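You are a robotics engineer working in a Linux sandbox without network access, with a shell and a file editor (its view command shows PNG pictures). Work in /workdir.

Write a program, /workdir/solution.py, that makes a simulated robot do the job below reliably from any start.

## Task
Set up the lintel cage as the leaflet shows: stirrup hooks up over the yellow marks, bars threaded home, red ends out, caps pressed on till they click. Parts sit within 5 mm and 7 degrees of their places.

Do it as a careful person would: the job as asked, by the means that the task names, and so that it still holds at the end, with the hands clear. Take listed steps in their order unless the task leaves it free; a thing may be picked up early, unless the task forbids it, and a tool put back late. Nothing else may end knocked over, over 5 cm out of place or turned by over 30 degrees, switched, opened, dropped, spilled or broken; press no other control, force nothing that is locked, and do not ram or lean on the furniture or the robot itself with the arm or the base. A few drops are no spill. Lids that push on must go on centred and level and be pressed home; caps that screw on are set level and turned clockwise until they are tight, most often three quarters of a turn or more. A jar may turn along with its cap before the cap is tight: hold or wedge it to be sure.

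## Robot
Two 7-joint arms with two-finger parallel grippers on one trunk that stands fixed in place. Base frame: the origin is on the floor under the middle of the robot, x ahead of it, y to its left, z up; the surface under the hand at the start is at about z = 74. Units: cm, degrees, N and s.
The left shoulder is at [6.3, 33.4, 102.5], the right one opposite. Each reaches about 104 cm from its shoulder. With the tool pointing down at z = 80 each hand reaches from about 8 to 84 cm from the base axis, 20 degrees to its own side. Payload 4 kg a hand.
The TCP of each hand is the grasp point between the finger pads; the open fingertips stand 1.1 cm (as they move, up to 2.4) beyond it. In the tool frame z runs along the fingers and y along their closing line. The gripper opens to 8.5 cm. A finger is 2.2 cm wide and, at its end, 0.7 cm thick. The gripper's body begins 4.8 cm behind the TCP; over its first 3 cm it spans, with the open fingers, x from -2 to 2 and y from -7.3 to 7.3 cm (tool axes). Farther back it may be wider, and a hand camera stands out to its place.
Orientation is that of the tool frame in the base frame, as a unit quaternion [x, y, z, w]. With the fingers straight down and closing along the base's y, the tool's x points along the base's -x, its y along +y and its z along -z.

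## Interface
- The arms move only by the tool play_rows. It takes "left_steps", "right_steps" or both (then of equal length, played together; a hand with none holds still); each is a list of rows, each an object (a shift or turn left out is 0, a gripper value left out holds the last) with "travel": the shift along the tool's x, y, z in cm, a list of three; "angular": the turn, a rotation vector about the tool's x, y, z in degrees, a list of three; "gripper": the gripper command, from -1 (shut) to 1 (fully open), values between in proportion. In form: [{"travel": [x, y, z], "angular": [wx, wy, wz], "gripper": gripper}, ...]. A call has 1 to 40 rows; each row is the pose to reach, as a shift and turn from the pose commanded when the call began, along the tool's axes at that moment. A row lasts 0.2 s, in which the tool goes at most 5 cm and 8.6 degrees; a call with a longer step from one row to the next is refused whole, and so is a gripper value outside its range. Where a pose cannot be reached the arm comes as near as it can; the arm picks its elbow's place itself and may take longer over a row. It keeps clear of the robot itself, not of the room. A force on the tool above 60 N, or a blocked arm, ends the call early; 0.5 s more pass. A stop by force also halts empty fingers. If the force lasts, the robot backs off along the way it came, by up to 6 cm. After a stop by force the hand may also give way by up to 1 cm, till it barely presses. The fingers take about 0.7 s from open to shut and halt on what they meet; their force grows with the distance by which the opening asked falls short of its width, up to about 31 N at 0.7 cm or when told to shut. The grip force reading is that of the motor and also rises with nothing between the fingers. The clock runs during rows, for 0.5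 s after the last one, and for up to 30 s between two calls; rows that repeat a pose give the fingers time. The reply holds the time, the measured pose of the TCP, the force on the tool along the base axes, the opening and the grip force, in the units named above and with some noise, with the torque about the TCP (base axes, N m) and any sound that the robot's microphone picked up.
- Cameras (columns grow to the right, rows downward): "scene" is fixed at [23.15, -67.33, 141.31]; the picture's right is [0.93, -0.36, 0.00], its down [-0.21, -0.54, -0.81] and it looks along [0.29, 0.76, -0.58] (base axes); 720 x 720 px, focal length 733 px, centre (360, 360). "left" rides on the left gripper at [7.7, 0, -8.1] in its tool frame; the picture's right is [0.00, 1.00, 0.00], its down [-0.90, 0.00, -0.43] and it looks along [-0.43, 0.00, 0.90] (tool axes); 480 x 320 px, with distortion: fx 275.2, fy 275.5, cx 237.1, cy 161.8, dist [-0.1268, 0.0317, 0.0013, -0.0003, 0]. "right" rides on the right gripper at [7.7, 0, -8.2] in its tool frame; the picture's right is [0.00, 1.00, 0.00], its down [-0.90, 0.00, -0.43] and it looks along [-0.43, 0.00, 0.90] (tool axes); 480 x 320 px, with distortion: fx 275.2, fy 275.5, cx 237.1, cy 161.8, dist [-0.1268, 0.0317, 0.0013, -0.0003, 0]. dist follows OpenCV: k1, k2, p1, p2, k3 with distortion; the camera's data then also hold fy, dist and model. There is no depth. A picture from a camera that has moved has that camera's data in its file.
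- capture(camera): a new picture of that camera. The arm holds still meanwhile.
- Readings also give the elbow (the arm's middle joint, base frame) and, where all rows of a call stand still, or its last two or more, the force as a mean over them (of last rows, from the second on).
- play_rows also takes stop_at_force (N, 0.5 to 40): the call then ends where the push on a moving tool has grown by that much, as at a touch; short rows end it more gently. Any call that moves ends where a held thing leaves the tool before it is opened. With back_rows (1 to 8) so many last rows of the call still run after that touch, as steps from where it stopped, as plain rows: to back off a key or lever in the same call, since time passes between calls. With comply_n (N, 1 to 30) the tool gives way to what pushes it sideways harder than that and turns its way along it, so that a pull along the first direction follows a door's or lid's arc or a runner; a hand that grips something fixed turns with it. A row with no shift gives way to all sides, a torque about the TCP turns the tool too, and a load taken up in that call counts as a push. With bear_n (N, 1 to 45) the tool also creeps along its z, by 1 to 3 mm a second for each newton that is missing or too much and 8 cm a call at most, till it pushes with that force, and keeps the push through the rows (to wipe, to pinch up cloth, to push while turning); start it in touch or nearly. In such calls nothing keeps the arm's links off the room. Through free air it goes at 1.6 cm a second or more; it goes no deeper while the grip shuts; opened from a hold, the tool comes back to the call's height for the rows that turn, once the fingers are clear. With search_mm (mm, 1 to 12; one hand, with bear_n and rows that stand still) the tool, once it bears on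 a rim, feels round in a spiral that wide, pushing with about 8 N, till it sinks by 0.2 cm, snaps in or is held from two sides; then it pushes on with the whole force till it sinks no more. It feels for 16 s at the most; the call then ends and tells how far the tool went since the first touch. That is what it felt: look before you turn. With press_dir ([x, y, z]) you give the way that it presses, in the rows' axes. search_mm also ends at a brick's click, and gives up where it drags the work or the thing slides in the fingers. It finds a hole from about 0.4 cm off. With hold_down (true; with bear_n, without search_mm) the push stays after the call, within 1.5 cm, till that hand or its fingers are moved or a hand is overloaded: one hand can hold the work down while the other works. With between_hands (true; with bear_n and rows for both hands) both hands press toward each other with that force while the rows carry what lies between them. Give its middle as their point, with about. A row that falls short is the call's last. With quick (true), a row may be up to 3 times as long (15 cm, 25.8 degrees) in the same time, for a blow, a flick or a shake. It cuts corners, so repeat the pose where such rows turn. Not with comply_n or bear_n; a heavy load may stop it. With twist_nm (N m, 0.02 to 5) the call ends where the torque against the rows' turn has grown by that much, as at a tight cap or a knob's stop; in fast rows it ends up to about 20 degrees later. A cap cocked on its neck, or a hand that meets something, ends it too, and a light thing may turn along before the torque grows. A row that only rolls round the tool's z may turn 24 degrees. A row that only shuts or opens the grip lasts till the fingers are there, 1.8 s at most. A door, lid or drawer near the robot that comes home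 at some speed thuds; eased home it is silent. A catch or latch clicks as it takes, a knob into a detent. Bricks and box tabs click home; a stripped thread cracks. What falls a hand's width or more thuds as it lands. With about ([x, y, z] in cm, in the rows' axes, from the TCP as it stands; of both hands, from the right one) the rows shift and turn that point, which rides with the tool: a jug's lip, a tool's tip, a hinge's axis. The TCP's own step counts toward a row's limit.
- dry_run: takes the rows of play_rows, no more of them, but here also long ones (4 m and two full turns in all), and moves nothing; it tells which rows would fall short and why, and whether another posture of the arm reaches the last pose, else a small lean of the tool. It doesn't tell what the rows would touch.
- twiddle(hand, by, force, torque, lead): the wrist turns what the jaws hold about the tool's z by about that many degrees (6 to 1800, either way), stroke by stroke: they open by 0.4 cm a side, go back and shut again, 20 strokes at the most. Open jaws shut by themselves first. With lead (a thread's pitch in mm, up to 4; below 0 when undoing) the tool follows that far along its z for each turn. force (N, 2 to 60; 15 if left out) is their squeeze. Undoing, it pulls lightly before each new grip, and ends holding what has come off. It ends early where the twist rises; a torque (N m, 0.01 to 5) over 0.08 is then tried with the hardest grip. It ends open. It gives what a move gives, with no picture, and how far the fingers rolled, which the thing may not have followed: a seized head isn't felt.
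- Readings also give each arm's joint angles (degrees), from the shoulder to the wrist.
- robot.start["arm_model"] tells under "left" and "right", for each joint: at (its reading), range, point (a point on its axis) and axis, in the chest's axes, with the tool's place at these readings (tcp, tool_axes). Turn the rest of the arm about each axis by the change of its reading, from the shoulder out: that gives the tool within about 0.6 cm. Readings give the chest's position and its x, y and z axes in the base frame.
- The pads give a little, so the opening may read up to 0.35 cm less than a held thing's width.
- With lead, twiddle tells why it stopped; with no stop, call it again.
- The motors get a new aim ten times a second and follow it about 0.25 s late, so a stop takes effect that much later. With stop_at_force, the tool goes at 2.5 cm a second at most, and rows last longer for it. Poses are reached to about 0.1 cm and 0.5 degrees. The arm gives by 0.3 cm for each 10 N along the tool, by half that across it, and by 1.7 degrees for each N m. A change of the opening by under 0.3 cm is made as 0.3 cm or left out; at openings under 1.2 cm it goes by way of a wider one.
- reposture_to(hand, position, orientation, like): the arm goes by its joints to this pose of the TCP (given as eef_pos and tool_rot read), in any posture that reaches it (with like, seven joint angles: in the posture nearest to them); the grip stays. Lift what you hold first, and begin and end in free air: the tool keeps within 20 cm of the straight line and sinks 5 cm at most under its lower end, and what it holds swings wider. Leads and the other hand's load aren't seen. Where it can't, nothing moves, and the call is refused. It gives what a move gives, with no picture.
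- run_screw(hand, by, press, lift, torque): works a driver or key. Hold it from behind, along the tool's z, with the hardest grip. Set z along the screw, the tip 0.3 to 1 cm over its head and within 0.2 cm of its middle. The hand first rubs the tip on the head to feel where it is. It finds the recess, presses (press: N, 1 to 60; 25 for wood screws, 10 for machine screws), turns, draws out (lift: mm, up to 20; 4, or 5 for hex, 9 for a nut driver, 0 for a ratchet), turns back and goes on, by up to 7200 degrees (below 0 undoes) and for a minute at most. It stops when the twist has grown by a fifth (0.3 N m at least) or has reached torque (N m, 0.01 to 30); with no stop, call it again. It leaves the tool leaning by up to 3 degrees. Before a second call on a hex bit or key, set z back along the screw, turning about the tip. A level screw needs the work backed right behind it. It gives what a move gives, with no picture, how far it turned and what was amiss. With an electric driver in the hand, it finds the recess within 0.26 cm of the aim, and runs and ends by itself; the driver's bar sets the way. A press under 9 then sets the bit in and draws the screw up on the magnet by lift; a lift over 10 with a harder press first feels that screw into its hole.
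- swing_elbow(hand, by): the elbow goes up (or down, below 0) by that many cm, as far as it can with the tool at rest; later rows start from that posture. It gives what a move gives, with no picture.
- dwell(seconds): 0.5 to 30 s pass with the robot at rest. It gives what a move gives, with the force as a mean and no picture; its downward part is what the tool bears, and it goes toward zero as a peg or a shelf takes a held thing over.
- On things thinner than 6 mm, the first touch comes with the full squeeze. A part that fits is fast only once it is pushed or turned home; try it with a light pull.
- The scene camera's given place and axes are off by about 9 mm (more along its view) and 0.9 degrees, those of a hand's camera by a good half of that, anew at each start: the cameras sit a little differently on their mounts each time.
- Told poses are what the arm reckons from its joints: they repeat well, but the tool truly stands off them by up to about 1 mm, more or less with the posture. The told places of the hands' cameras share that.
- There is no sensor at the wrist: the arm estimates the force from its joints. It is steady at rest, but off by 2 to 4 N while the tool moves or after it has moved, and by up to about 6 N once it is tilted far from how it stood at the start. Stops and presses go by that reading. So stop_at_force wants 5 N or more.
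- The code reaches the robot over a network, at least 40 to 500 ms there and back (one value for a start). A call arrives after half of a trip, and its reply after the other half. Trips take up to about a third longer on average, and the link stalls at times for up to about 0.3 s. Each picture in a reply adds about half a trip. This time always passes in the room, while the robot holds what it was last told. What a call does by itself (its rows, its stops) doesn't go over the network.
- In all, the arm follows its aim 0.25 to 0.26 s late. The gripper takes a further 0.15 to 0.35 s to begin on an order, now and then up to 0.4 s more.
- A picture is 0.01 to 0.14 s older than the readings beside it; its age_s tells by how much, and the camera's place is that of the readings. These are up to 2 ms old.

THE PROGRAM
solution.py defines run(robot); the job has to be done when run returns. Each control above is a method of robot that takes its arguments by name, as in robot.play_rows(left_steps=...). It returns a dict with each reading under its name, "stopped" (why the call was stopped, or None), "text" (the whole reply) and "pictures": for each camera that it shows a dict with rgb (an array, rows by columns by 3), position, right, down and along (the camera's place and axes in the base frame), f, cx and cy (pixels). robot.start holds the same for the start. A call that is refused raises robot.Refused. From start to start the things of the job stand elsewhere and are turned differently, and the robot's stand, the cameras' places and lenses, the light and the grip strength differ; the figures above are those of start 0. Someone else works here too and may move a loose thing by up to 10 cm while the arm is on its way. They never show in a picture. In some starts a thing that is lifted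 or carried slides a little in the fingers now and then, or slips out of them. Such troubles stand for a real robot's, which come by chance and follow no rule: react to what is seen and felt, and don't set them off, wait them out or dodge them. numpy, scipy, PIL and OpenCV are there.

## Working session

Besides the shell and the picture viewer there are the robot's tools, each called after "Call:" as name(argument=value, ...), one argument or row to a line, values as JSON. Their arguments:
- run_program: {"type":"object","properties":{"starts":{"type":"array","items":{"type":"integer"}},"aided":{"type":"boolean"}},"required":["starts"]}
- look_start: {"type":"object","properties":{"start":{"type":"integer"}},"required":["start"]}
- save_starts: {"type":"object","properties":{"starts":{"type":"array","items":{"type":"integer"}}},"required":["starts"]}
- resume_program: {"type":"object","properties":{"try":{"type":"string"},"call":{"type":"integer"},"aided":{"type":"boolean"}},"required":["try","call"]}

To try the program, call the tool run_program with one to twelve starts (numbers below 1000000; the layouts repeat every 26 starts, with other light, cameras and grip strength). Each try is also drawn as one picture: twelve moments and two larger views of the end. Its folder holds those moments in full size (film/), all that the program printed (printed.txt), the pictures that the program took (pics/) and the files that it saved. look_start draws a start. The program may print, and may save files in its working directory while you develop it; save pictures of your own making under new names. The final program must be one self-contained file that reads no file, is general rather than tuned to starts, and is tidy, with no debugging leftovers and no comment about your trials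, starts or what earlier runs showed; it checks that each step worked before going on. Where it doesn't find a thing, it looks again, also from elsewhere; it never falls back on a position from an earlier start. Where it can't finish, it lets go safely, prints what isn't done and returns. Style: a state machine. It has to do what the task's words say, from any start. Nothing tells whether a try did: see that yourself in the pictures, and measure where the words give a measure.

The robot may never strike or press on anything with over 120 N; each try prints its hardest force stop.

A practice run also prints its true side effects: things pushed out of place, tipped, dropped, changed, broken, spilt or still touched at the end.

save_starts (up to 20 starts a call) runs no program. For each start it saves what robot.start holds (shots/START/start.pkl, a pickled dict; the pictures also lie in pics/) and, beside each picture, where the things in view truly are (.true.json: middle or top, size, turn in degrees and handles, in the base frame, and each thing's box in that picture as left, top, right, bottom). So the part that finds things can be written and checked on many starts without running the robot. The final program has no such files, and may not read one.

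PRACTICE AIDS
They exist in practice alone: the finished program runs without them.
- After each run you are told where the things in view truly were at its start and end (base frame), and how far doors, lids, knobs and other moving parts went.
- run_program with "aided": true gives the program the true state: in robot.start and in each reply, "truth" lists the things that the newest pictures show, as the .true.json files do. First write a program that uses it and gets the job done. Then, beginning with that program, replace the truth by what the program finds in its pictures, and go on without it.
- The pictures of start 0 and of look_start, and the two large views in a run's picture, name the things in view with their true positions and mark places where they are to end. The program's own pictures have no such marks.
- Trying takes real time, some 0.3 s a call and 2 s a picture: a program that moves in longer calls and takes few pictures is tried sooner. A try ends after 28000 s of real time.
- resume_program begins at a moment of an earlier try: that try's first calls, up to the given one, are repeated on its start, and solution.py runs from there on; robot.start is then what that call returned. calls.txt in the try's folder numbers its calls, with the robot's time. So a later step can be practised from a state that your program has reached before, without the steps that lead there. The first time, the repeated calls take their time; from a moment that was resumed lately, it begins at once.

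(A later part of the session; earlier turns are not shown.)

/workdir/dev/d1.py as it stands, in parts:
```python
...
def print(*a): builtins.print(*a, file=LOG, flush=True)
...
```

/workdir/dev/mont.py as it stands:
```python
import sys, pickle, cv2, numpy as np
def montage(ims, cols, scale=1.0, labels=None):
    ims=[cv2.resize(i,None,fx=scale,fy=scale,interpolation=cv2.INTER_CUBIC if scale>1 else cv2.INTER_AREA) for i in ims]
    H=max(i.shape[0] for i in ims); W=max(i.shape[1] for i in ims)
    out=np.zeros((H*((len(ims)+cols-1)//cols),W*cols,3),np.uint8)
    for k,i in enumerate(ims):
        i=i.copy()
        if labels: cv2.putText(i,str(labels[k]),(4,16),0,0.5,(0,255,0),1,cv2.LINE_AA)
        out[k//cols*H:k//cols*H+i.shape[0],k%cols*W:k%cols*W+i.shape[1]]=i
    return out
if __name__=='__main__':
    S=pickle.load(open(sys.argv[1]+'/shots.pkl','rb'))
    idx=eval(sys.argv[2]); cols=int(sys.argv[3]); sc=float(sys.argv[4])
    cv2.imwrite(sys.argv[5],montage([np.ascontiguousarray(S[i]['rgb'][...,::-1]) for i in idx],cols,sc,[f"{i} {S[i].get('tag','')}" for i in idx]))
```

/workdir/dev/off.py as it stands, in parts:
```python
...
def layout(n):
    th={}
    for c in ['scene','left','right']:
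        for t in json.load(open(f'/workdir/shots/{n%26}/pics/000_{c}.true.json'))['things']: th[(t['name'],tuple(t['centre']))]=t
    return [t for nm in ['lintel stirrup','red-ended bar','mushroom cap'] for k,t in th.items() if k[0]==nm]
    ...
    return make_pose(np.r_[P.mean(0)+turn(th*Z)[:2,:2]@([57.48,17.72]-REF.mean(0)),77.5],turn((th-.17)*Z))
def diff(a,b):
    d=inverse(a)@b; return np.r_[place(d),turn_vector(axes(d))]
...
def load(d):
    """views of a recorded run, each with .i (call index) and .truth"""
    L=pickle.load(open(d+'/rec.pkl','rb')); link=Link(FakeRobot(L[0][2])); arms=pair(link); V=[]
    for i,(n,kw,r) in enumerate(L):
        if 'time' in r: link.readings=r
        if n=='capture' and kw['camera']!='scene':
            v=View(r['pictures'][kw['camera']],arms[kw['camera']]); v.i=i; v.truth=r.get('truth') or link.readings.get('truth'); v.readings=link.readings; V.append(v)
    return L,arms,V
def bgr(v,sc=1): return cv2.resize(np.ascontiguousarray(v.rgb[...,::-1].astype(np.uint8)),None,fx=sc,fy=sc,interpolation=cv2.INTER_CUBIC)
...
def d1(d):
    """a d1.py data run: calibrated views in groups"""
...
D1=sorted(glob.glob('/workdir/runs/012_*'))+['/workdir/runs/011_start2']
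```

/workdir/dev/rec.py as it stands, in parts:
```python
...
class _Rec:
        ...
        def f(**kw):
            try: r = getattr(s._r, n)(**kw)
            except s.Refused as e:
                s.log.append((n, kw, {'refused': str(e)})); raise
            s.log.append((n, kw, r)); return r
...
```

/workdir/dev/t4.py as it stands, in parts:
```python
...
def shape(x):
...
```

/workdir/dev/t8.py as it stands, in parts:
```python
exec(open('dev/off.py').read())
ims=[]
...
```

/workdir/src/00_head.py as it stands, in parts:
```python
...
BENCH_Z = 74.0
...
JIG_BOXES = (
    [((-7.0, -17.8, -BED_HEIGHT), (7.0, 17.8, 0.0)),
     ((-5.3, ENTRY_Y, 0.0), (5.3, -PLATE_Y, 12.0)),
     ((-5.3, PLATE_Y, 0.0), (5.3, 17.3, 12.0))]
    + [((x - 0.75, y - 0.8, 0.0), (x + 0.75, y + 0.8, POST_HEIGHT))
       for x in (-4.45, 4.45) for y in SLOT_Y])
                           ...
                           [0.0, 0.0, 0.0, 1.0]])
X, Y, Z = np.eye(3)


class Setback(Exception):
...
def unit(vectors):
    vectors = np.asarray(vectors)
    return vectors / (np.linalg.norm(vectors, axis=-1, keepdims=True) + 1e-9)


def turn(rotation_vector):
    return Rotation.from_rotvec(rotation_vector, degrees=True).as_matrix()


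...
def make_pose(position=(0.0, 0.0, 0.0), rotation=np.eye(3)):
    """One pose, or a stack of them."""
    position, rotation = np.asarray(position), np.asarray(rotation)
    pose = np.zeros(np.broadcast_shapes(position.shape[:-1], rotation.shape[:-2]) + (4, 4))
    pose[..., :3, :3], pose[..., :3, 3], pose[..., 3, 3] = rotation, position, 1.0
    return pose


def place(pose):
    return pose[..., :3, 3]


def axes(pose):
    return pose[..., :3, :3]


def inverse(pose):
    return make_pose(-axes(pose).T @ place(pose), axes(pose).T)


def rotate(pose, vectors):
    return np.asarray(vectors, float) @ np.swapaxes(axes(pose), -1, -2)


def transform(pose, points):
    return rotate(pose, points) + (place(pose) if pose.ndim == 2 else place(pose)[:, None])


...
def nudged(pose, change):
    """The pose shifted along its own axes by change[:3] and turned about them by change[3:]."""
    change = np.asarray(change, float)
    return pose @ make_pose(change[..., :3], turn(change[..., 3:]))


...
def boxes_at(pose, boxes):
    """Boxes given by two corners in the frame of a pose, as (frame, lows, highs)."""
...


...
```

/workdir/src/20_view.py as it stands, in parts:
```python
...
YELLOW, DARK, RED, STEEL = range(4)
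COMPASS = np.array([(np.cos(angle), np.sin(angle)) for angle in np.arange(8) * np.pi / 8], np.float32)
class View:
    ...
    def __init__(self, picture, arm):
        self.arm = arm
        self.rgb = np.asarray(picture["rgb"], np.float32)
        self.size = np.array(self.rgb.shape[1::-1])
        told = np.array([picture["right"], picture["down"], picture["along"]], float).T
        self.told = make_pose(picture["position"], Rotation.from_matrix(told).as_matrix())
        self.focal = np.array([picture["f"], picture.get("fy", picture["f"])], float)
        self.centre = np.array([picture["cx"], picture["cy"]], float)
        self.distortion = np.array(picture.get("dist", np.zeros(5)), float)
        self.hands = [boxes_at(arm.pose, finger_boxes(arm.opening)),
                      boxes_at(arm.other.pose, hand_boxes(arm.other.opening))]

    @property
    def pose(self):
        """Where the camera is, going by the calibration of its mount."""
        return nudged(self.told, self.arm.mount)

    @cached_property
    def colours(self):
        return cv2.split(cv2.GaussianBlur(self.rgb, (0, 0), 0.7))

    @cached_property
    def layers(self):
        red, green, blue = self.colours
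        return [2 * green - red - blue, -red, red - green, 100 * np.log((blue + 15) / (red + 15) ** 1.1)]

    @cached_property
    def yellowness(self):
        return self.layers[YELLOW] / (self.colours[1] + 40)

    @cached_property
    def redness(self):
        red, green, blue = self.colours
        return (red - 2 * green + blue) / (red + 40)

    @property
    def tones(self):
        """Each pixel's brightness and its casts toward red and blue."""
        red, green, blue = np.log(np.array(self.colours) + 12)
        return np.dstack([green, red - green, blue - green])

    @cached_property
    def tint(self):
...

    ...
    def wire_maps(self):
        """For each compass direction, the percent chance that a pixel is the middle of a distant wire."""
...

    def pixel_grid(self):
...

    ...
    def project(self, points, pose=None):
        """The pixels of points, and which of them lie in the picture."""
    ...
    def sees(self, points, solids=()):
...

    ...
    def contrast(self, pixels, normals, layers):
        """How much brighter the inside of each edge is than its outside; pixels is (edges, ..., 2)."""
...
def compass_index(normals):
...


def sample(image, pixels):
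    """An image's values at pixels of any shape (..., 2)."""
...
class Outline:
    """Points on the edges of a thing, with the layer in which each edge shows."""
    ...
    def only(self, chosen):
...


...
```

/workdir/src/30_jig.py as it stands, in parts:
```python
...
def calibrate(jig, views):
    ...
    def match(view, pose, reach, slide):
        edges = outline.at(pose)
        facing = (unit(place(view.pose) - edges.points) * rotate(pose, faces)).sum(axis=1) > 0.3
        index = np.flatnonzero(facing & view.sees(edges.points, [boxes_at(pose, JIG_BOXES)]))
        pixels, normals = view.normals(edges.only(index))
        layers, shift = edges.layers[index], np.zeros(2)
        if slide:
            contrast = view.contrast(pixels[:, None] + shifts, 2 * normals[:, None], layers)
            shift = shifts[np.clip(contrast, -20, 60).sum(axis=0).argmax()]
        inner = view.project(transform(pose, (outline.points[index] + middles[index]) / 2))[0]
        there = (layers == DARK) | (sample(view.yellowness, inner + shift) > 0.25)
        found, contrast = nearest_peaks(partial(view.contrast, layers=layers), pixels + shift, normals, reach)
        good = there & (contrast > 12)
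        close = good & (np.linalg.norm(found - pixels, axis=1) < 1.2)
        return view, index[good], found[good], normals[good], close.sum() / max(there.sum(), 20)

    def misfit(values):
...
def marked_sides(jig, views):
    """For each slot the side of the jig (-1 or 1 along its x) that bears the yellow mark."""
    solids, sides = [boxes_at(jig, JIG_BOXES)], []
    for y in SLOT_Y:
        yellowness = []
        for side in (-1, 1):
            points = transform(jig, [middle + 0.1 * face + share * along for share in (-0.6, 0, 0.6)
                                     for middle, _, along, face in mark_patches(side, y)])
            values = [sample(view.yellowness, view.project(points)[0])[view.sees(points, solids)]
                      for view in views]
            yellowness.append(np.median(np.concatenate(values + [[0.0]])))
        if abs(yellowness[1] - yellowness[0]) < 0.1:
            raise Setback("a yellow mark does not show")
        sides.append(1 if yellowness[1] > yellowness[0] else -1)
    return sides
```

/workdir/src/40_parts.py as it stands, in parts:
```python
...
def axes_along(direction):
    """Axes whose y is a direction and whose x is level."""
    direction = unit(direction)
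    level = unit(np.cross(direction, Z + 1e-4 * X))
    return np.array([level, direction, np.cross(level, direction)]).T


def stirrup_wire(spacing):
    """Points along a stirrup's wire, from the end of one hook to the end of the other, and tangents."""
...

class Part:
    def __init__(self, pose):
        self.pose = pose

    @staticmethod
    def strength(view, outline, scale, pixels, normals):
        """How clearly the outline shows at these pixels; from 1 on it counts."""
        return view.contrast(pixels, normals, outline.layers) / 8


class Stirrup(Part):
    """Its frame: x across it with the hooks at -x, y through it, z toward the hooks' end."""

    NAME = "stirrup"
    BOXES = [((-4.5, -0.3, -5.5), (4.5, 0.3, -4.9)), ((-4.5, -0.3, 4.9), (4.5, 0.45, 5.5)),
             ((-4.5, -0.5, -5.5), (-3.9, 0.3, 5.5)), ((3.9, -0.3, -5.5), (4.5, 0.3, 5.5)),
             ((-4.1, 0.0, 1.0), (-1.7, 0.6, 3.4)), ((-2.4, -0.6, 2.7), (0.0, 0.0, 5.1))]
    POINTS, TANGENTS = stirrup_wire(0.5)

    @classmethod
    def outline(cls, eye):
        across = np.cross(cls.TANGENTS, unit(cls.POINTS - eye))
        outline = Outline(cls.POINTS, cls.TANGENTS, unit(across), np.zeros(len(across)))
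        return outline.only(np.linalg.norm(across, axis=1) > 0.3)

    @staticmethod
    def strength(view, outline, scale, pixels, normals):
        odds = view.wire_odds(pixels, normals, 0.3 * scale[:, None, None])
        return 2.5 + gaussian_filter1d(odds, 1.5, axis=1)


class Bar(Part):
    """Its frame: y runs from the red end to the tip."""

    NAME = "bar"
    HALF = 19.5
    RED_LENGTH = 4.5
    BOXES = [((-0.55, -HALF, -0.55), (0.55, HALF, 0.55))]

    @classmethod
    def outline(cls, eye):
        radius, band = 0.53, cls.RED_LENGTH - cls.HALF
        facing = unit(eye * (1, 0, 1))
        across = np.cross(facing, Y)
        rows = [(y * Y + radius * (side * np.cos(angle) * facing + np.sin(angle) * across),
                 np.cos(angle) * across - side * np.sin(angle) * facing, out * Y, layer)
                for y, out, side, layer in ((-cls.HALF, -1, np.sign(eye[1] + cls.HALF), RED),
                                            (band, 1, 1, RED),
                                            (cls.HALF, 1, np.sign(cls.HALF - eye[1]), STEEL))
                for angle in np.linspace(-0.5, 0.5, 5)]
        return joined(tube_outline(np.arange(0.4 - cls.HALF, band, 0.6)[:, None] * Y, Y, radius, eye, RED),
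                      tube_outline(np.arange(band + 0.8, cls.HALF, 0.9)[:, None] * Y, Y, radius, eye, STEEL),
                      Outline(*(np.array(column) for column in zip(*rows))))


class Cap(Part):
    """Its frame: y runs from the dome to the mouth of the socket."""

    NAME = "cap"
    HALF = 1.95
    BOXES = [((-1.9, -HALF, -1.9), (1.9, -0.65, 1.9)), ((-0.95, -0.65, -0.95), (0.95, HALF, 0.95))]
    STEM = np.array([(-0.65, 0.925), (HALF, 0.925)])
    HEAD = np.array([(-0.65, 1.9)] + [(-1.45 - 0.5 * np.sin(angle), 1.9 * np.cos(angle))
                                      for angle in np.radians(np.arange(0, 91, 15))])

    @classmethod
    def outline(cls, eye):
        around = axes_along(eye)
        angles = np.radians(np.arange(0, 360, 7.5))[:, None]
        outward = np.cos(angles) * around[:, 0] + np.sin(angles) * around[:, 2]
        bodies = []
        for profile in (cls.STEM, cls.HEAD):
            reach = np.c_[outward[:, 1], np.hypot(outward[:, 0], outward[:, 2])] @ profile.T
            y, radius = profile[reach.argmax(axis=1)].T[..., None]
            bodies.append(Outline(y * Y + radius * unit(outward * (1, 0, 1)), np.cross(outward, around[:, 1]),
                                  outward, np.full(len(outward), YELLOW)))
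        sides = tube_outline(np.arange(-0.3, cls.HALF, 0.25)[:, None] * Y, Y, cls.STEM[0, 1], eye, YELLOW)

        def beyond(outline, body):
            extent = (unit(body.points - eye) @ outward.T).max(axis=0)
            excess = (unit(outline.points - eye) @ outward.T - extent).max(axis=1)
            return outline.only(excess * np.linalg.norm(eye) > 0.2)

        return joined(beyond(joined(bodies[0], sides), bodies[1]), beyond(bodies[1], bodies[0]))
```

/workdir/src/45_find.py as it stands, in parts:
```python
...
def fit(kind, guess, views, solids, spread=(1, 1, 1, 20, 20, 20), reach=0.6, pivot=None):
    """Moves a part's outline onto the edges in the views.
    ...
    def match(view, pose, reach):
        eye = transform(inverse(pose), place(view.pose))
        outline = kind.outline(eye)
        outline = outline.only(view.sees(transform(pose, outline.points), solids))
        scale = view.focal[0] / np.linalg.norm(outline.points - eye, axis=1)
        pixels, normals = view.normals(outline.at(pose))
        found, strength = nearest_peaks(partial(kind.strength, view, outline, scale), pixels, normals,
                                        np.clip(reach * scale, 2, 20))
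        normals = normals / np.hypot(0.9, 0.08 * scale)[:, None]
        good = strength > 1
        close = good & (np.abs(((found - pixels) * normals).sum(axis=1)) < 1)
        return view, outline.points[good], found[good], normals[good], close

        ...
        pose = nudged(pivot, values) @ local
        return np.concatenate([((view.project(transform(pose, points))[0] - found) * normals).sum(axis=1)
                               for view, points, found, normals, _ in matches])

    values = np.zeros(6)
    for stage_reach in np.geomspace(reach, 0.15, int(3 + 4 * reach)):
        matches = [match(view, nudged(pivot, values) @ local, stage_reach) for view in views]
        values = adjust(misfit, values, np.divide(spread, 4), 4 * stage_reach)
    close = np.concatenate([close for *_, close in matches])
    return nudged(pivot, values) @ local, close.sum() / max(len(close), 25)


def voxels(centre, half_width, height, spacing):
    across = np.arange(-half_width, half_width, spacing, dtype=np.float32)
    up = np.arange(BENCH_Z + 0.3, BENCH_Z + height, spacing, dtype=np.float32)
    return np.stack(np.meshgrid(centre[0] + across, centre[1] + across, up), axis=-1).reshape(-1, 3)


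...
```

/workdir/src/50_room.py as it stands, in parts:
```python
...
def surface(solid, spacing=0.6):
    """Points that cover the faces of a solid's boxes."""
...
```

View /workdir/v/a.png

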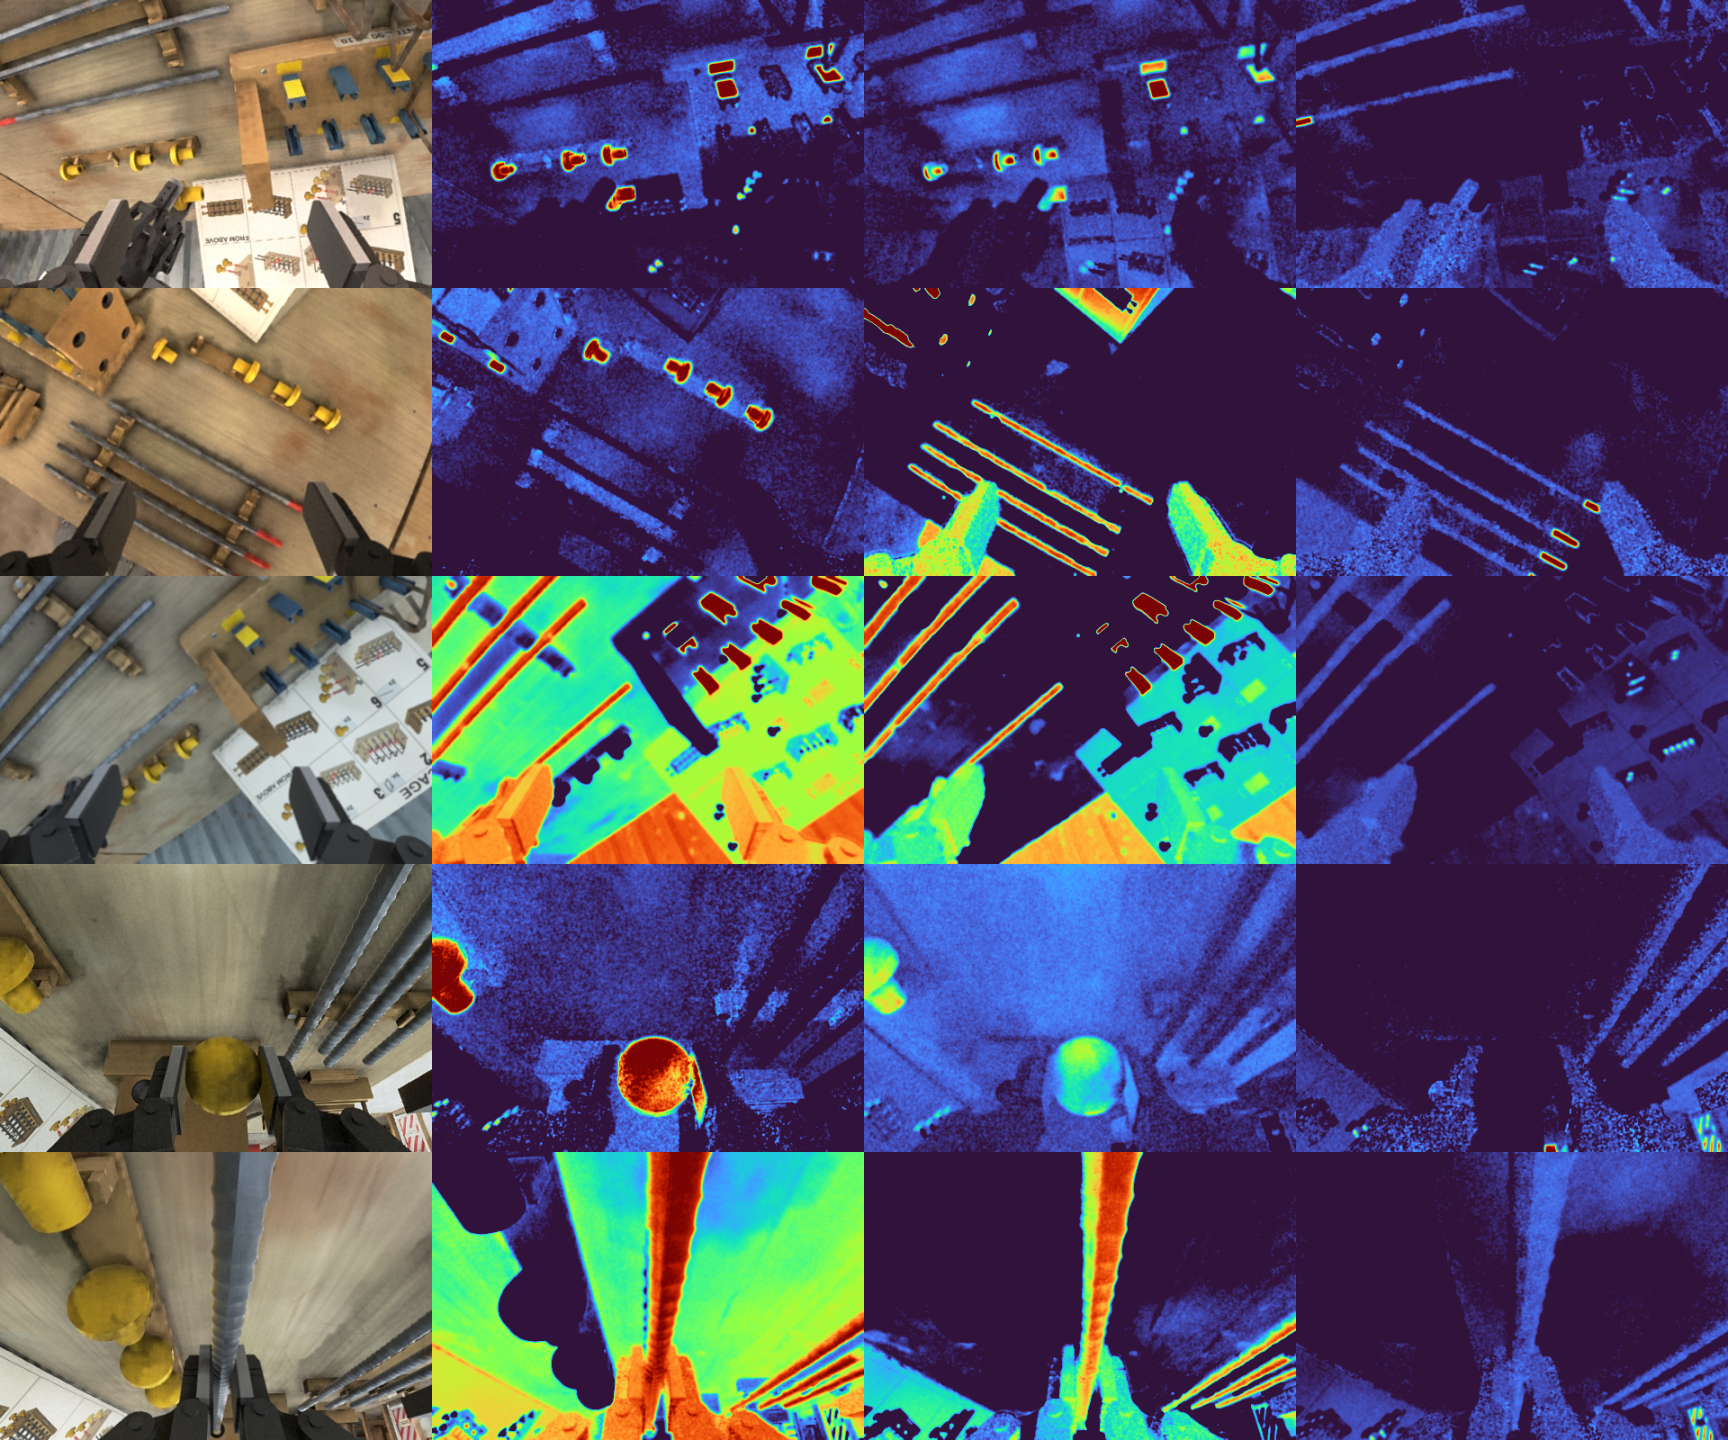

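```bash
cd /workdir && python - <<'E'
s=open('src/20_view.py').read()
a=s.index("    @cached_property\n    def colours"); b=s.index("    @cached_property\n    def wire_maps")
s=s[:a]+'''    @cached_property
    def balanced(self):
        """The tones relative to the picture's brightness and to the camera's colour cast."""
        return self.tones - np.float32([self.tint[0], *self.arm.tint[1:]])

    @cached_property
    def layers(self):
        bright, reddish, bluish = cv2.split(100 * self.balanced)
        return [-reddish - bluish, -2 * np.exp((bright + reddish) / 100 + 4), reddish + bluish, bluish - reddish]

    @cached_property
    def streaks(self):
        """The tones smeared at right angles to each compass direction, one below the other."""
        return np.vstack([np.mean([sample(self.balanced, self.pixel_grid() + step * normal[::-1] * (1, -1))
                                   for step in range(-5, 6, 2)], axis=0) for normal in COMPASS])

'''+s[b:]
s=s.replace('''        self.size = np.array(self.rgb.shape[1::-1])
''','''        self.size = np.array(self.rgb.shape[1::-1])
        red, green, blue = np.log(np.array(cv2.split(cv2.GaussianBlur(self.rgb, (0, 0), 0.7))) + 12)
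        self.tones = np.dstack([green, red - green, blue - green])
        self.tint = np.median(self.tones[::3, ::3], axis=(0, 1))
''')
open('src/20_view.py','w').write(s)
s=open('src/30_jig.py').read()
s=s.replace("sample(view.yellowness, inner + shift) > 0.25","sample(view.layers[YELLOW], inner + shift) > 30").replace("sample(view.yellowness,","sample(view.layers[YELLOW],").replace("yellowness[0]) < 0.1","yellowness[0]) < 15")
open('src/30_jig.py','w').write(s)
s=open('src/40_parts.py').read()
s=s.replace('''    POINTS, TANGENTS = stirrup_wire(0.5)
''','''    POINTS, TANGENTS = stirrup_wire(0.5)
    EXTENT = (4.2, 0.0, 7.0)
    FLIPS = [np.eye(4)] + [make_pose(rotation=turn(180 * axis)) for axis in (X, Y, Z)]
''')
s=s.replace('''        return 2.5 + gaussian_filter1d(odds, 1.5, axis=1)
''','''        return 2.5 + gaussian_filter1d(odds, 1.5, axis=1)

    @staticmethod
    def maps(view):
        return [view.wire_maps.max(axis=0), *view.wire_maps]

    @staticmethod
    def seeds(evidence, points, seen):
        """Poses from pairs of points where wires run toward a common corner."""
        directions = unit([steps for steps in itertools.product(range(-2, 3), repeat=3)
                           if steps > (0, 0, 0) and np.abs(steps).max() == 2])
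        support = sum(evidence.at(points[:, None] + shift * directions, 1, directions, seen[..., None])
                      for shift in (-0.8, 0, 0.8))
        best = np.argsort(-support.max(axis=1))[:1500]
        points, tangents = points[best], directions[support[best].argmax(axis=1)]
        first, second = cKDTree(points).query_pairs(11.0, output_type="ndarray").T
        offset, normal = points[second] - points[first], np.cross(tangents[first], tangents[second])
        corner = ((np.linalg.norm(normal, axis=1) > 0.95) & (np.abs((offset * normal).sum(axis=1)) < 1)
                  & (np.linalg.norm(np.cross(offset, tangents[first]), axis=1) > 2))
        chosen = RANDOM.permutation(np.flatnonzero(corner))[:5000]
        first, offset = first[chosen], offset[chosen]
        along = (offset * tangents[first]).sum(axis=1, keepdims=True) * tangents[first]
        sides = unit(1e-3 * tangents[first] - along), unit(offset - along)
        return np.concatenate([make_pose(points[first] + along + 4.2 * x + 5.2 * z,
                                         np.stack([x, np.cross(z, x), z], axis=-1))
                               for x, z in (sides, sides[::-1])])

    @classmethod
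    def rate(cls, evidence, poses):
        ring = slice(10, -9, 2)
        return evidence.at(transform(poses, cls.POINTS[ring]), 1, rotate(poses, cls.TANGENTS[ring])).mean(axis=1)
''')
s=s.replace('''    BOXES = [((-0.55, -HALF, -0.55), (0.55, HALF, 0.55))]
''','''    BOXES = [((-0.55, -HALF, -0.55), (0.55, HALF, 0.55))]
    EXTENT = (0.0, HALF, 0.0)
''').replace('''                      Outline(*(np.array(column) for column in zip(*rows))))
''','''                      Outline(*(np.array(column) for column in zip(*rows))))

    @staticmethod
    def maps(view):
        return [np.clip(3 * view.layers[RED] - 60, 0, 100), np.clip(5 * view.layers[STEEL] - 40, 0, 100)]

    @classmethod
    def seeds(cls, evidence, points, seen):
        """Bars that run from a red point in any direction, most of them nearly level."""
        slopes = RANDOM.choice((0.0, 0.0, 0.1, 0.4), (30000, 1))
        directions = unit(RANDOM.normal(size=(30000, 3)) * (X + Y + slopes * Z))
        return make_pose(RANDOM.choice(points, 30000) + (cls.HALF - cls.RED_LENGTH / 2) * directions,
                         axes_along(directions))

    @classmethod
    def rate(cls, evidence, poses):
        band = cls.RED_LENGTH - cls.HALF
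        red, steel = (evidence.at(transform(poses, np.linspace(first, last, count)[:, None] * Y), layer)
                      for layer, (first, last, count) in enumerate([(0.2 - cls.HALF, band - 0.2, 6),
                                                                    (band + 0.5, cls.HALF - 0.3, 14)]))
        return np.sqrt(red.mean(axis=1) * steel.mean(axis=1))
''').replace('''    STEM = np.array''','''    EXTENT = (0.0, HALF, 0.0)
    STEM = np.array''').replace('''beyond(bodies[1], bodies[0]))
''','''beyond(bodies[1], bodies[0]))

    @staticmethod
    def maps(view):
        return [np.clip(3 * view.layers[YELLOW] - 60, 0, 100)]

    @staticmethod
    def seeds(evidence, points, seen):
        return make_pose(RANDOM.choice(points, 8000), axes_along(RANDOM.normal(size=(8000, 3))))

    @staticmethod
    def rate(evidence, poses):
        skin = [y * Y + radius * turn(360 / count * step * Y) @ X
                for y, radius, count in ((-1.1, 1.8, 12), (0.5, 0.85, 4), (1.8, 0.85, 6)) for step in range(count)]
        return evidence.at(transform(poses, skin)).mean(axis=1)
''').replace('''    return np.array([level, direction, np.cross(level, direction)]).T''','''    return np.stack([level, direction, np.cross(level, direction)], axis=-1)''')
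s=s.replace('''class Part:
''','''class Part:
    FLIPS = [np.eye(4)]

''').replace("return view.contrast(pixels, normals, outline.layers) / 8","return view.contrast(pixels, normals, outline.layers) / 5")
open('src/40_parts.py','w').write(s)
s=open('src/00_head.py').read().replace("X, Y, Z = np.eye(3)\n","X, Y, Z = np.eye(3)\nRANDOM = np.random.default_rng(0)\n"); open('src/00_head.py','w').write(s)
s=open('src/45_find.py').read()
s=s[:s.index("def voxels")]
s=s.replace('''        outline = outline.only(view.sees(transform(pose, outline.points), solids))
''','''        outline = outline.only(view.sees(transform(pose, outline.points)))
        framed = len(outline.points)
        outline = outline.only(view.sees(transform(pose, outline.points), solids))
''').replace("normals[good], close\n","normals[good], (close.sum(), len(close), framed)\n").replace('''    close = np.concatenate([close for *_, close in matches])
    return nudged(pivot, values) @ local, close.sum() / max(len(close), 25)''','''    close, visible, framed = np.sum([counts for *_, counts in matches], axis=0)
    return nudged(pivot, values) @ local, close / max(visible, 0.55 * framed, 25)''')
s+='''class Evidence:
    """Maps of where one kind of part shows in several views, with the known ones blanked out."""

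    def __init__(self, kind, views, known):
        self.views, self.maps = views, []
        for view in views:
            unexplained = np.ones(view.size[::-1], np.uint8)
            for pose, box in itertools.product(known, kind.BOXES):
                pixels, inside = view.project(surface(boxes_at(pose, [box])))
                if inside.any():
                    cv2.fillConvexPoly(unexplained, cv2.convexHull(np.int32(pixels[inside] + 0.5)), 0)
            self.maps.append(np.uint8(kind.maps(view)) * unexplained)

    def at(self, points, layer=0, tangents=None, seen=None):
        """The mean of a map (0 to 1) over the views; tangents pick among maps for compass directions."""
        total, count = 0.0, 0.0
        for index, (view, maps) in enumerate(zip(self.views, self.maps)):
            pixels, inside = view.project(points)
            columns, rows = np.moveaxis(np.clip(pixels + 0.5, 0, view.size - 1).astype(int), -1, 0)
            layers = layer
            if tangents is not None:
                layers = layer + (compass_index(view.project(points + 0.1 * tangents)[0] - pixels) + 4) % 8
            inside = inside if seen is None else seen[index]
            total, count = total + maps[layers, rows, columns] * inside, count + inside
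        return total / 100 / np.maximum(count, 3)


def rough_poses(kind, evidence, centre, solids):
    """The poses around a point that the evidence favours, the best first."""
    across, up = np.arange(-28, 28, 0.4), np.arange(BENCH_Z + 0.3, BENCH_Z + 16, 0.4)
    points = np.stack(np.meshgrid(centre[0] + across, centre[1] + across, up), axis=-1).reshape(-1, 3)
    points = points[np.argsort(-evidence.at(points))[:16000]]
    seen = np.array([view.sees(points, solids) for view in evidence.views])
    likely = evidence.at(points, seen=seen) > 0.6
    if not likely.any():
        return []
    poses = kind.seeds(evidence, points[likely], seen[:, likely])

    def distinct(poses, count):
        shapes = axes(poses) * kind.EXTENT @ axes(poses).swapaxes(1, 2)
        marks = np.c_[place(poses), 0.7 * shapes.reshape(-1, 9)]
        order, kept = np.argsort(-kind.rate(evidence, poses)), []
        while len(order) and len(kept) < count:
            kept.append(order[0])
            order = order[np.linalg.norm(marks[order] - marks[order[0]], axis=1) > 0.9]
        return poses[kept]

    for count, size in ((300, 0.5), (200, 0.4), (120, 0.3), (80, 0.25), (50, 0.2), (40, 0.15), (30, 0.1)):
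        changes = size * RANDOM.normal(size=(30, 6)) * np.repeat((1, 60 / max(kind.EXTENT)), 3)
        changes[0] = 0.0
        tries = nudged(distinct(poses, count)[:, None], changes)
        ratings = kind.rate(evidence, tries.reshape(-1, 4, 4)).reshape(-1, len(changes))
        poses = tries[np.arange(len(tries)), ratings.argmax(axis=1)]
    poses = distinct(poses, 14)
    return list(poses[kind.rate(evidence, poses) > 0.45])


def search(kind, count, views, centre, solids, known):
    """The poses of up to so many parts of a kind around a point, apart from the known ones."""
    found, candidates = [], []
    while len(found) < count:
        evidence, fresh = Evidence(kind, views, known + found), not candidates
        others = solids + [boxes_at(pose, kind.BOXES) for pose in found]
        candidates = candidates or rough_poses(kind, evidence, centre, others)
        candidates.sort(key=lambda pose: -kind.rate(evidence, pose[None])[0])
        fits = [fit(kind, pose @ flip, views, others, reach=0.45) for pose in candidates[:2] for flip in kind.FLIPS]
        pose, share = max(fits, key=lambda result: result[1], default=(None, 0.0))
        TRACE("search", kind.NAME, fresh, np.array([share for _, share in fits]), None if pose is None else (place(pose), kind.rate(evidence, pose[None])))
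        if share > 0.55 and kind.rate(evidence, pose[None])[0] > 0.45:
            found.append(pose)
        elif fresh:
            break
        else:
            candidates = []
    return found


'''
open('src/45_find.py','w').write(s)
s=open('dev/off.py').read().replace("def diff(a,b)","TRACE=lambda *a:None\ndef diff(a,b)"); open('dev/off.py','w').write(s)
E
cat > dev/t14.py <<'E'
exec(open('dev/off.py').read())
TRACE=lambda *a:print('     ',*a) if VERB else SH.append(a[3].max() if len(a[3]) else 0)
VERB=len(sys.argv)>1
for d in (D1 if not VERB else [f'runs/012_start{sys.argv[1]}']):
    old=pickle.load(open(d+'/cal.pkl','rb')); os.remove(d+'/cal.pkl')
    g=d1(d); j=g['jig']; T=layout(g['n']); sol=[boxes_at(j,JIG_BOXES)]; print(g['n'],'cal change',diff(old[0],j),g['A']['left'].mount-old[1])
    end=[t for v in g['zone2'] for t in v.truth]
    for kind,n,V,c,tr in((Stirrup,5,g['left'],(-8,0,0),T[:5]),(Bar,4,g['zone'],(-6,-40,0),T[5:9]),(Cap,4,g['zone'],(-6,-40,0),T[9:]),(Bar,4,g['zone2'],(-6,-40,0),end),(Cap,4,g['zone2'],(-6,-40,0),end)):
        SH=[];t=time.time(); F=search(kind,n,V,transform(j,c),sol,[]); C=np.array([t['centre'] for t in tr])
        e=np.array([rotate(inverse(j),place(f)-C[np.linalg.norm(C-place(f),axis=1).argmin()]) for f in F]).reshape(-1,3)
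        print('  ',kind.NAME,len(F),round(time.time()-t,1),np.array(SH),'err',e.mean(0),np.abs(e).max(0,initial=0),'dir',np.array([np.degrees(np.arccos(np.clip(f[:3,1]@j[:3,1],-1,1))) for f in F]).round(1))
E
time python dev/t14.py
```

```text
11 cal change [ 0.01 -0.    0.01  0.01 -0.01  0.02] [-0.01 -0.   -0.02 -0.01  0.01 -0.  ]
   stirrup 5 7.4 [0.63 0.65 0.55 0.59 0.66 0.66] err [ 2.17 -0.51 -2.19] [10.64  2.11 10.96] dir [89.7  1.3  2.2  0.9  5. ]
   bar 4 1.7 [0.87 0.84 0.83 0.74] err [ 0.02  0.05 -0.02] [0.07 0.09 0.17] dir [0.2 0.1 0.2 0.7]
   cap 4 0.9 [0.75 0.71 0.62 0.59] err [-0.13  0.08  0.17] [0.24 0.16 0.42] dir [0.9 5.3 2.3 3.5]
   bar 4 1.5 [0.81 0.85 0.78 0.89] err [0.04 0.09 0.06] [0.08 0.1  0.12] dir [0.3 0.3 0.3 2.5]
   cap 4 0.9 [0.81 0.67 0.67 0.62] err [0.07 0.11 0.13] [0.38 0.13 0.32] dir [88.1  1.7  0.7  9.2]
13 cal change [-0.   -0.01  0.01 -0.01 -0.    0.07] [ 0.03 -0.   -0.01 -0.   -0.   -0.05]
   stirrup 0 4.3 [0.5] err [nan nan nan] [0. 0. 0.] dir []
   bar 4 1.6 [0.88 0.87 0.83 0.8 ] err [ 0.04  0.16 -0.16] [0.07 0.2  0.22] dir [0.1 0.  0.1 0.1]
   cap 4 1.0 [0.69 0.59 0.6  0.59] err [-0.1   0.07 -0.16] [0.24 0.12 0.24] dir [ 2.9 12.5  8.8  1.8]
   bar 4 2.8 [0.59 0.81 0.77 0.39 0.77] err [ 0.07  0.1  -0.25] [0.15 0.13 0.3 ] dir [0.1 0.1 0.1 0.5]
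   cap 3 1.5 [0.67 0.66 0.65 0.42 0.47] err [-0.12  0.17 -0.  ] [0.2  0.23 0.11] dir [1.1 3.6 8.2]
17 cal change [ 0.    0.    0.    0.   -0.    0.04] [-0.01  0.   -0.    0.01  0.01 -0.04]
   stirrup 5 8.0 [0.76 0.66 0.69 0.59 0.34 0.65] err [ 0.11 -0.01 -0.24] [0.19 0.33 0.27] dir [2.1 1.3 3.9 1.8 6.5]
   bar 4 1.5 [0.72 0.7  0.69 0.61] err [-0.08  0.   -0.55] [0.15 0.02 0.68] dir [0.3 0.2 0.1 0.4]
   cap 4 0.8 [0.71 0.65 0.67 0.64] err [ 0.15  0.18 -0.65] [0.23 0.45 0.83] dir [ 1.9  1.6  5.  10.9]
   bar 4 1.7 [0.69 0.7  0.71 0.68] err [-0.09  0.11 -0.51] [0.16 0.15 0.55] dir [0.2 0.2 0.4 0.3]
   cap 2 1.4 [0.57 0.56 0.51 0.51] err [ 0.04  0.19 -0.07] [0.15 0.2  0.08] dir [0.5 4.7]
18 cal change [ 0.01 -0.    0.01  0.   -0.01 -0.01] [-0.01  0.01 -0.01  0.02  0.01  0.03]
   stirrup 4 9.6 [0.58 0.66 0.6  0.61 0.57 0.53 0.54] err [-0.14 -0.06 -1.54] [0.74 0.21 6.17] dir [2.5 2.8 5.4 1.3]
   bar 4 1.8 [0.88 0.88 0.87 0.72] err [-0.04  0.06 -0.03] [0.08 0.08 0.14] dir [0.3 0.2 0.3 0.3]
   cap 4 1.0 [0.68 0.6  0.65 0.59] err [-0.14  0.04  0.02] [0.22 0.08 0.16] dir [2.3 0.9 6.5 2.5]
   bar 4 1.9 [0.87 0.85 0.91 0.71] err [-0.05  0.08  0.06] [0.1  0.1  0.11] dir [0.3 0.2 1.1 0.1]
   cap 3 1.8 [0.64 0.62 0.61 0.56 0.54] err [-0.18  0.04  0.01] [0.22 0.06 0.06] dir [7.  5.1 6.3]
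21 cal change [ 0.01 -0.    0.    0.01 -0.01  0.02] [ 0.01 -0.   -0.01 -0.   -0.01 -0.02]
   stirrup 5 7.5 [0.6  0.73 0.64 0.63 0.58 0.63] err [-0.28  0.08 -1.46] [1.   0.31 8.  ] dir [2.9 2.6 4.9 2.2 4.3]
   bar 4 1.8 [0.85 0.77 0.81 0.76] err [-0.12  0.03 -0.04] [0.14 0.06 0.12] dir [0.  0.1 0.2 0.4]
   cap 4 1.0 [0.65 0.59 0.61 0.58] err [-0.22 -0.11 -0.05] [0.25 0.21 0.11] dir [ 7.  10.2  0.6  3.2]
   bar 4 1.5 [0.82 0.78 0.71 0.88] err [-0.11 -0.01 -0.08] [0.17 0.07 0.17] dir [0.1 0.2 0.2 0.2]
   cap 4 1.0 [0.64 0.61 0.64 0.6 ] err [-0.2  -0.16 -0.06] [0.27 0.44 0.14] dir [ 6.2  3.7 54.5  2.9]
24 cal change [ 0.01  0.    0.01  0.   -0.01  0.05] [-0.    0.   -0.01  0.01  0.01 -0.03]
   stirrup 5 7.4 [0.63 0.75 0.65 0.62 0.31 0.6 ] err [-0.01  0.07 -0.04] [0.05 0.38 0.08] dir [1.  2.6 4.6 1.5 6.5]
   bar 4 1.8 [0.89 0.87 0.86 0.82] err [-0.05  0.02  0.09] [0.08 0.07 0.15] dir [0.2 0.2 0.1 0.1]
   cap 4 1.0 [0.64 0.64 0.65 0.61] err [-0.27 -0.08  0.01] [0.3  0.09 0.07] dir [5.3 3.1 9.3 2. ]
   bar 4 2.9 [0.9  0.91 0.89 0.28 0.89] err [-0.05  0.06  0.08] [0.06 0.08 0.19] dir [0.2 0.1 0.1 0.3]
   cap 4 0.8 [0.78 0.67 0.66 0.73] err [-0.28  0.01  0.03] [0.36 0.19 0.1 ] dir [ 4.5  5.9  5.6 24.4]
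5 cal change [ 0.01 -0.    0.01  0.01 -0.01 -0.01] [-0.   -0.   -0.01  0.   -0.    0.01]
   stirrup 4 7.3 [0.71 0.6  0.65 0.62 0.39 0.51] err [-0.06  0.01  0.05] [0.09 0.2  0.09] dir [2.4 1.8 1.1 3.9]
   bar 4 1.5 [0.81 0.82 0.85 0.71] err [-0.2   0.15 -0.01] [0.27 0.18 0.08] dir [0.1 0.1 0.1 0.5]
   cap 4 0.9 [0.72 0.71 0.65 0.62] err [-0.24  0.05 -0.07] [0.34 0.23 0.21] dir [5.6 3.5 7.9 1.8]
   bar 4 1.7 [0.86 0.87 0.9  0.75] err [-0.17  0.14  0.04] [0.18 0.21 0.09] dir [0.4 0.2 0.1 0.2]
   cap 3 1.7 [0.64 0.6  0.65 0.55 0.55] err [-0.21  0.13 -0.13] [0.31 0.19 0.26] dir [4.2 6.3 5.1]
7 cal change [ 0.   -0.    0.01  0.   -0.   -0.02] [ 0.01 -0.01 -0.01 -0.01 -0.02  0.02]
   stirrup 3 6.8 [0.62 0.62 0.58 0.46 0.54] err [ 0.09 -0.06 -0.1 ] [0.12 0.19 0.14] dir [3.1 0.6 1.5]
   bar 4 1.8 [0.83 0.84 0.84 0.74] err [-0.11  0.21 -0.01] [0.15 0.25 0.11] dir [0.2 0.1 0.2 0.3]
   cap 4 1.0 [0.65 0.61 0.73 0.58] err [-0.23 -0.05 -0.08] [0.32 0.13 0.17] dir [0.8 7.  7.1 3.1]
   bar 4 1.7 [0.86 0.8  0.9  0.73] err [-0.14  0.19 -0.  ] [0.19 0.26 0.11] dir [0.3 0.2 1.1 0.5]
   cap 4 1.0 [0.71 0.71 0.65 0.57] err [-0.27  0.03  0.15] [0.46 0.07 0.32] dir [  4.3   4.4   2.5 163.1]
9 cal change [ 0.01 -0.01  0.01  0.01 -0.01 -0.  ] [-0.   -0.01 -0.02 -0.01  0.01  0.  ]
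   stirrup 5 7.4 [0.67 0.67 0.6  0.39 0.56 0.59] err [0.18 0.01 0.17] [0.95 0.35 0.95] dir [  0.7   2.9   1.9   6.9 177.3]
   bar 4 1.5 [0.8  0.82 0.78 0.72] err [-0.13  0.1  -0.08] [0.18 0.12 0.1 ] dir [0.4 0.2 0.1 0.5]
   cap 4 1.4 [0.64 0.6  0.61 0.52 0.63] err [-0.05  0.01 -0.26] [0.26 0.16 0.46] dir [ 3.1 15.2  4.8  9.1]
   bar 4 1.8 [0.84 0.87 0.8  0.7 ] err [-0.13  0.07 -0.05] [0.2  0.08 0.06] dir [0.  0.2 0.2 0.5]
   cap 2 1.7 [0.73 0.56 0.54 0.55] err [-0.28 -0.03 -0.01] [0.34 0.17 0.06] dir [1.9 3.5]
2 cal change [ 0.01 -0.    0.    0.01 -0.   -0.02] [ 0.01  0.   -0.01  0.01 -0.02  0.  ]
   stirrup 5 7.5 [0.67 0.6  0.62 0.61 0.39 0.59] err [ 0.09  0.21 -0.11] [0.17 0.61 0.17] dir [2.6 1.9 0.5 4.5 7.1]
   bar 4 1.7 [0.89 0.91 0.91 0.81] err [-0.02  0.22 -0.16] [0.05 0.26 0.21] dir [0.2 0.  0.1 0.3]
   cap 4 0.8 [0.76 0.77 0.74 0.73] err [-0.26  0.04 -0.05] [0.32 0.05 0.11] dir [4.7 3.3 3.5 3.6]
   bar 4 1.5 [0.88 0.84 0.86 0.84] err [ 0.    0.18 -0.12] [0.02 0.24 0.19] dir [0.2 0.1 0.1 0.5]
   cap 0 0.6 [0.51] err [nan nan nan] [0. 0. 0.] dir []/workdir/dev/t14.py:11: RuntimeWarning: Mean of empty slice.
  print('  ',kind.NAME,len(F),round(time.time()-t,1),np.array(SH),'err',e.mean(0),np.abs(e).max(0,initial=0),'dir',np.array([np.degrees(np.arccos(np.clip(f[:3,1]@j[:3,1],-1,1))) for f in F]).round(1))
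numpy/_core/_methods.py:136: RuntimeWarning: invalid value encountered in divide
  ret = um.true_divide(

real	2m18.577s
user	2m29.818s
sys	0m2.852s
```

```bash
cd /workdir && cat > dev/t8.py <<'E'
exec(open('dev/off.py').read())
ims=[]
def g8(a,lo,hi): return cv2.applyColorMap(np.clip((a-lo)/(hi-lo)*255,0,255).astype(np.uint8),cv2.COLORMAP_TURBO)
def crop(v,p,kind,half=4,size=300,layer=None):
    u=v.project(place(p))[0]; s=275/np.linalg.norm(place(p)-place(v.pose)); k=size/(2*half*s); M=np.array([[k,0,size/2-k*u[0]],[0,k,size/2-k*u[1]]])
    im=cv2.warpAffine(bgr(v) if layer is None else g8(v.layers[layer],0,130),M,(size,size),flags=cv2.INTER_CUBIC)
    for q in v.project(kind.outline(transform(inverse(p),place(v.pose))).at(p).points)[0]: cv2.circle(im,tuple(np.round(M@np.r_[q,1]).astype(int)),1,(255,255,255) if layer is not None else (255,0,0),-1)
    return im
for n in (24,5):
    g=d1(f'runs/012_start{n}'); p=make_pose(layout(n)[11]['centre'],axes(g['jig']))
    V=g['zone'][:4]+g['cap'][:1]+g['bar'][2:3]
    ims+=[crop(v,p,Cap) for v in V]+[crop(v,p,Cap,layer=YELLOW) for v in V]
cv2.imwrite('v/a.png',montage(ims,6,1))
E
python dev/t8.py; sed -n '/^def crop/,/return im/p' dev/t8.py >> dev/off.py; grep '^def g8' dev/t8.py >> dev/off.py
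```

```text
(no output)
```

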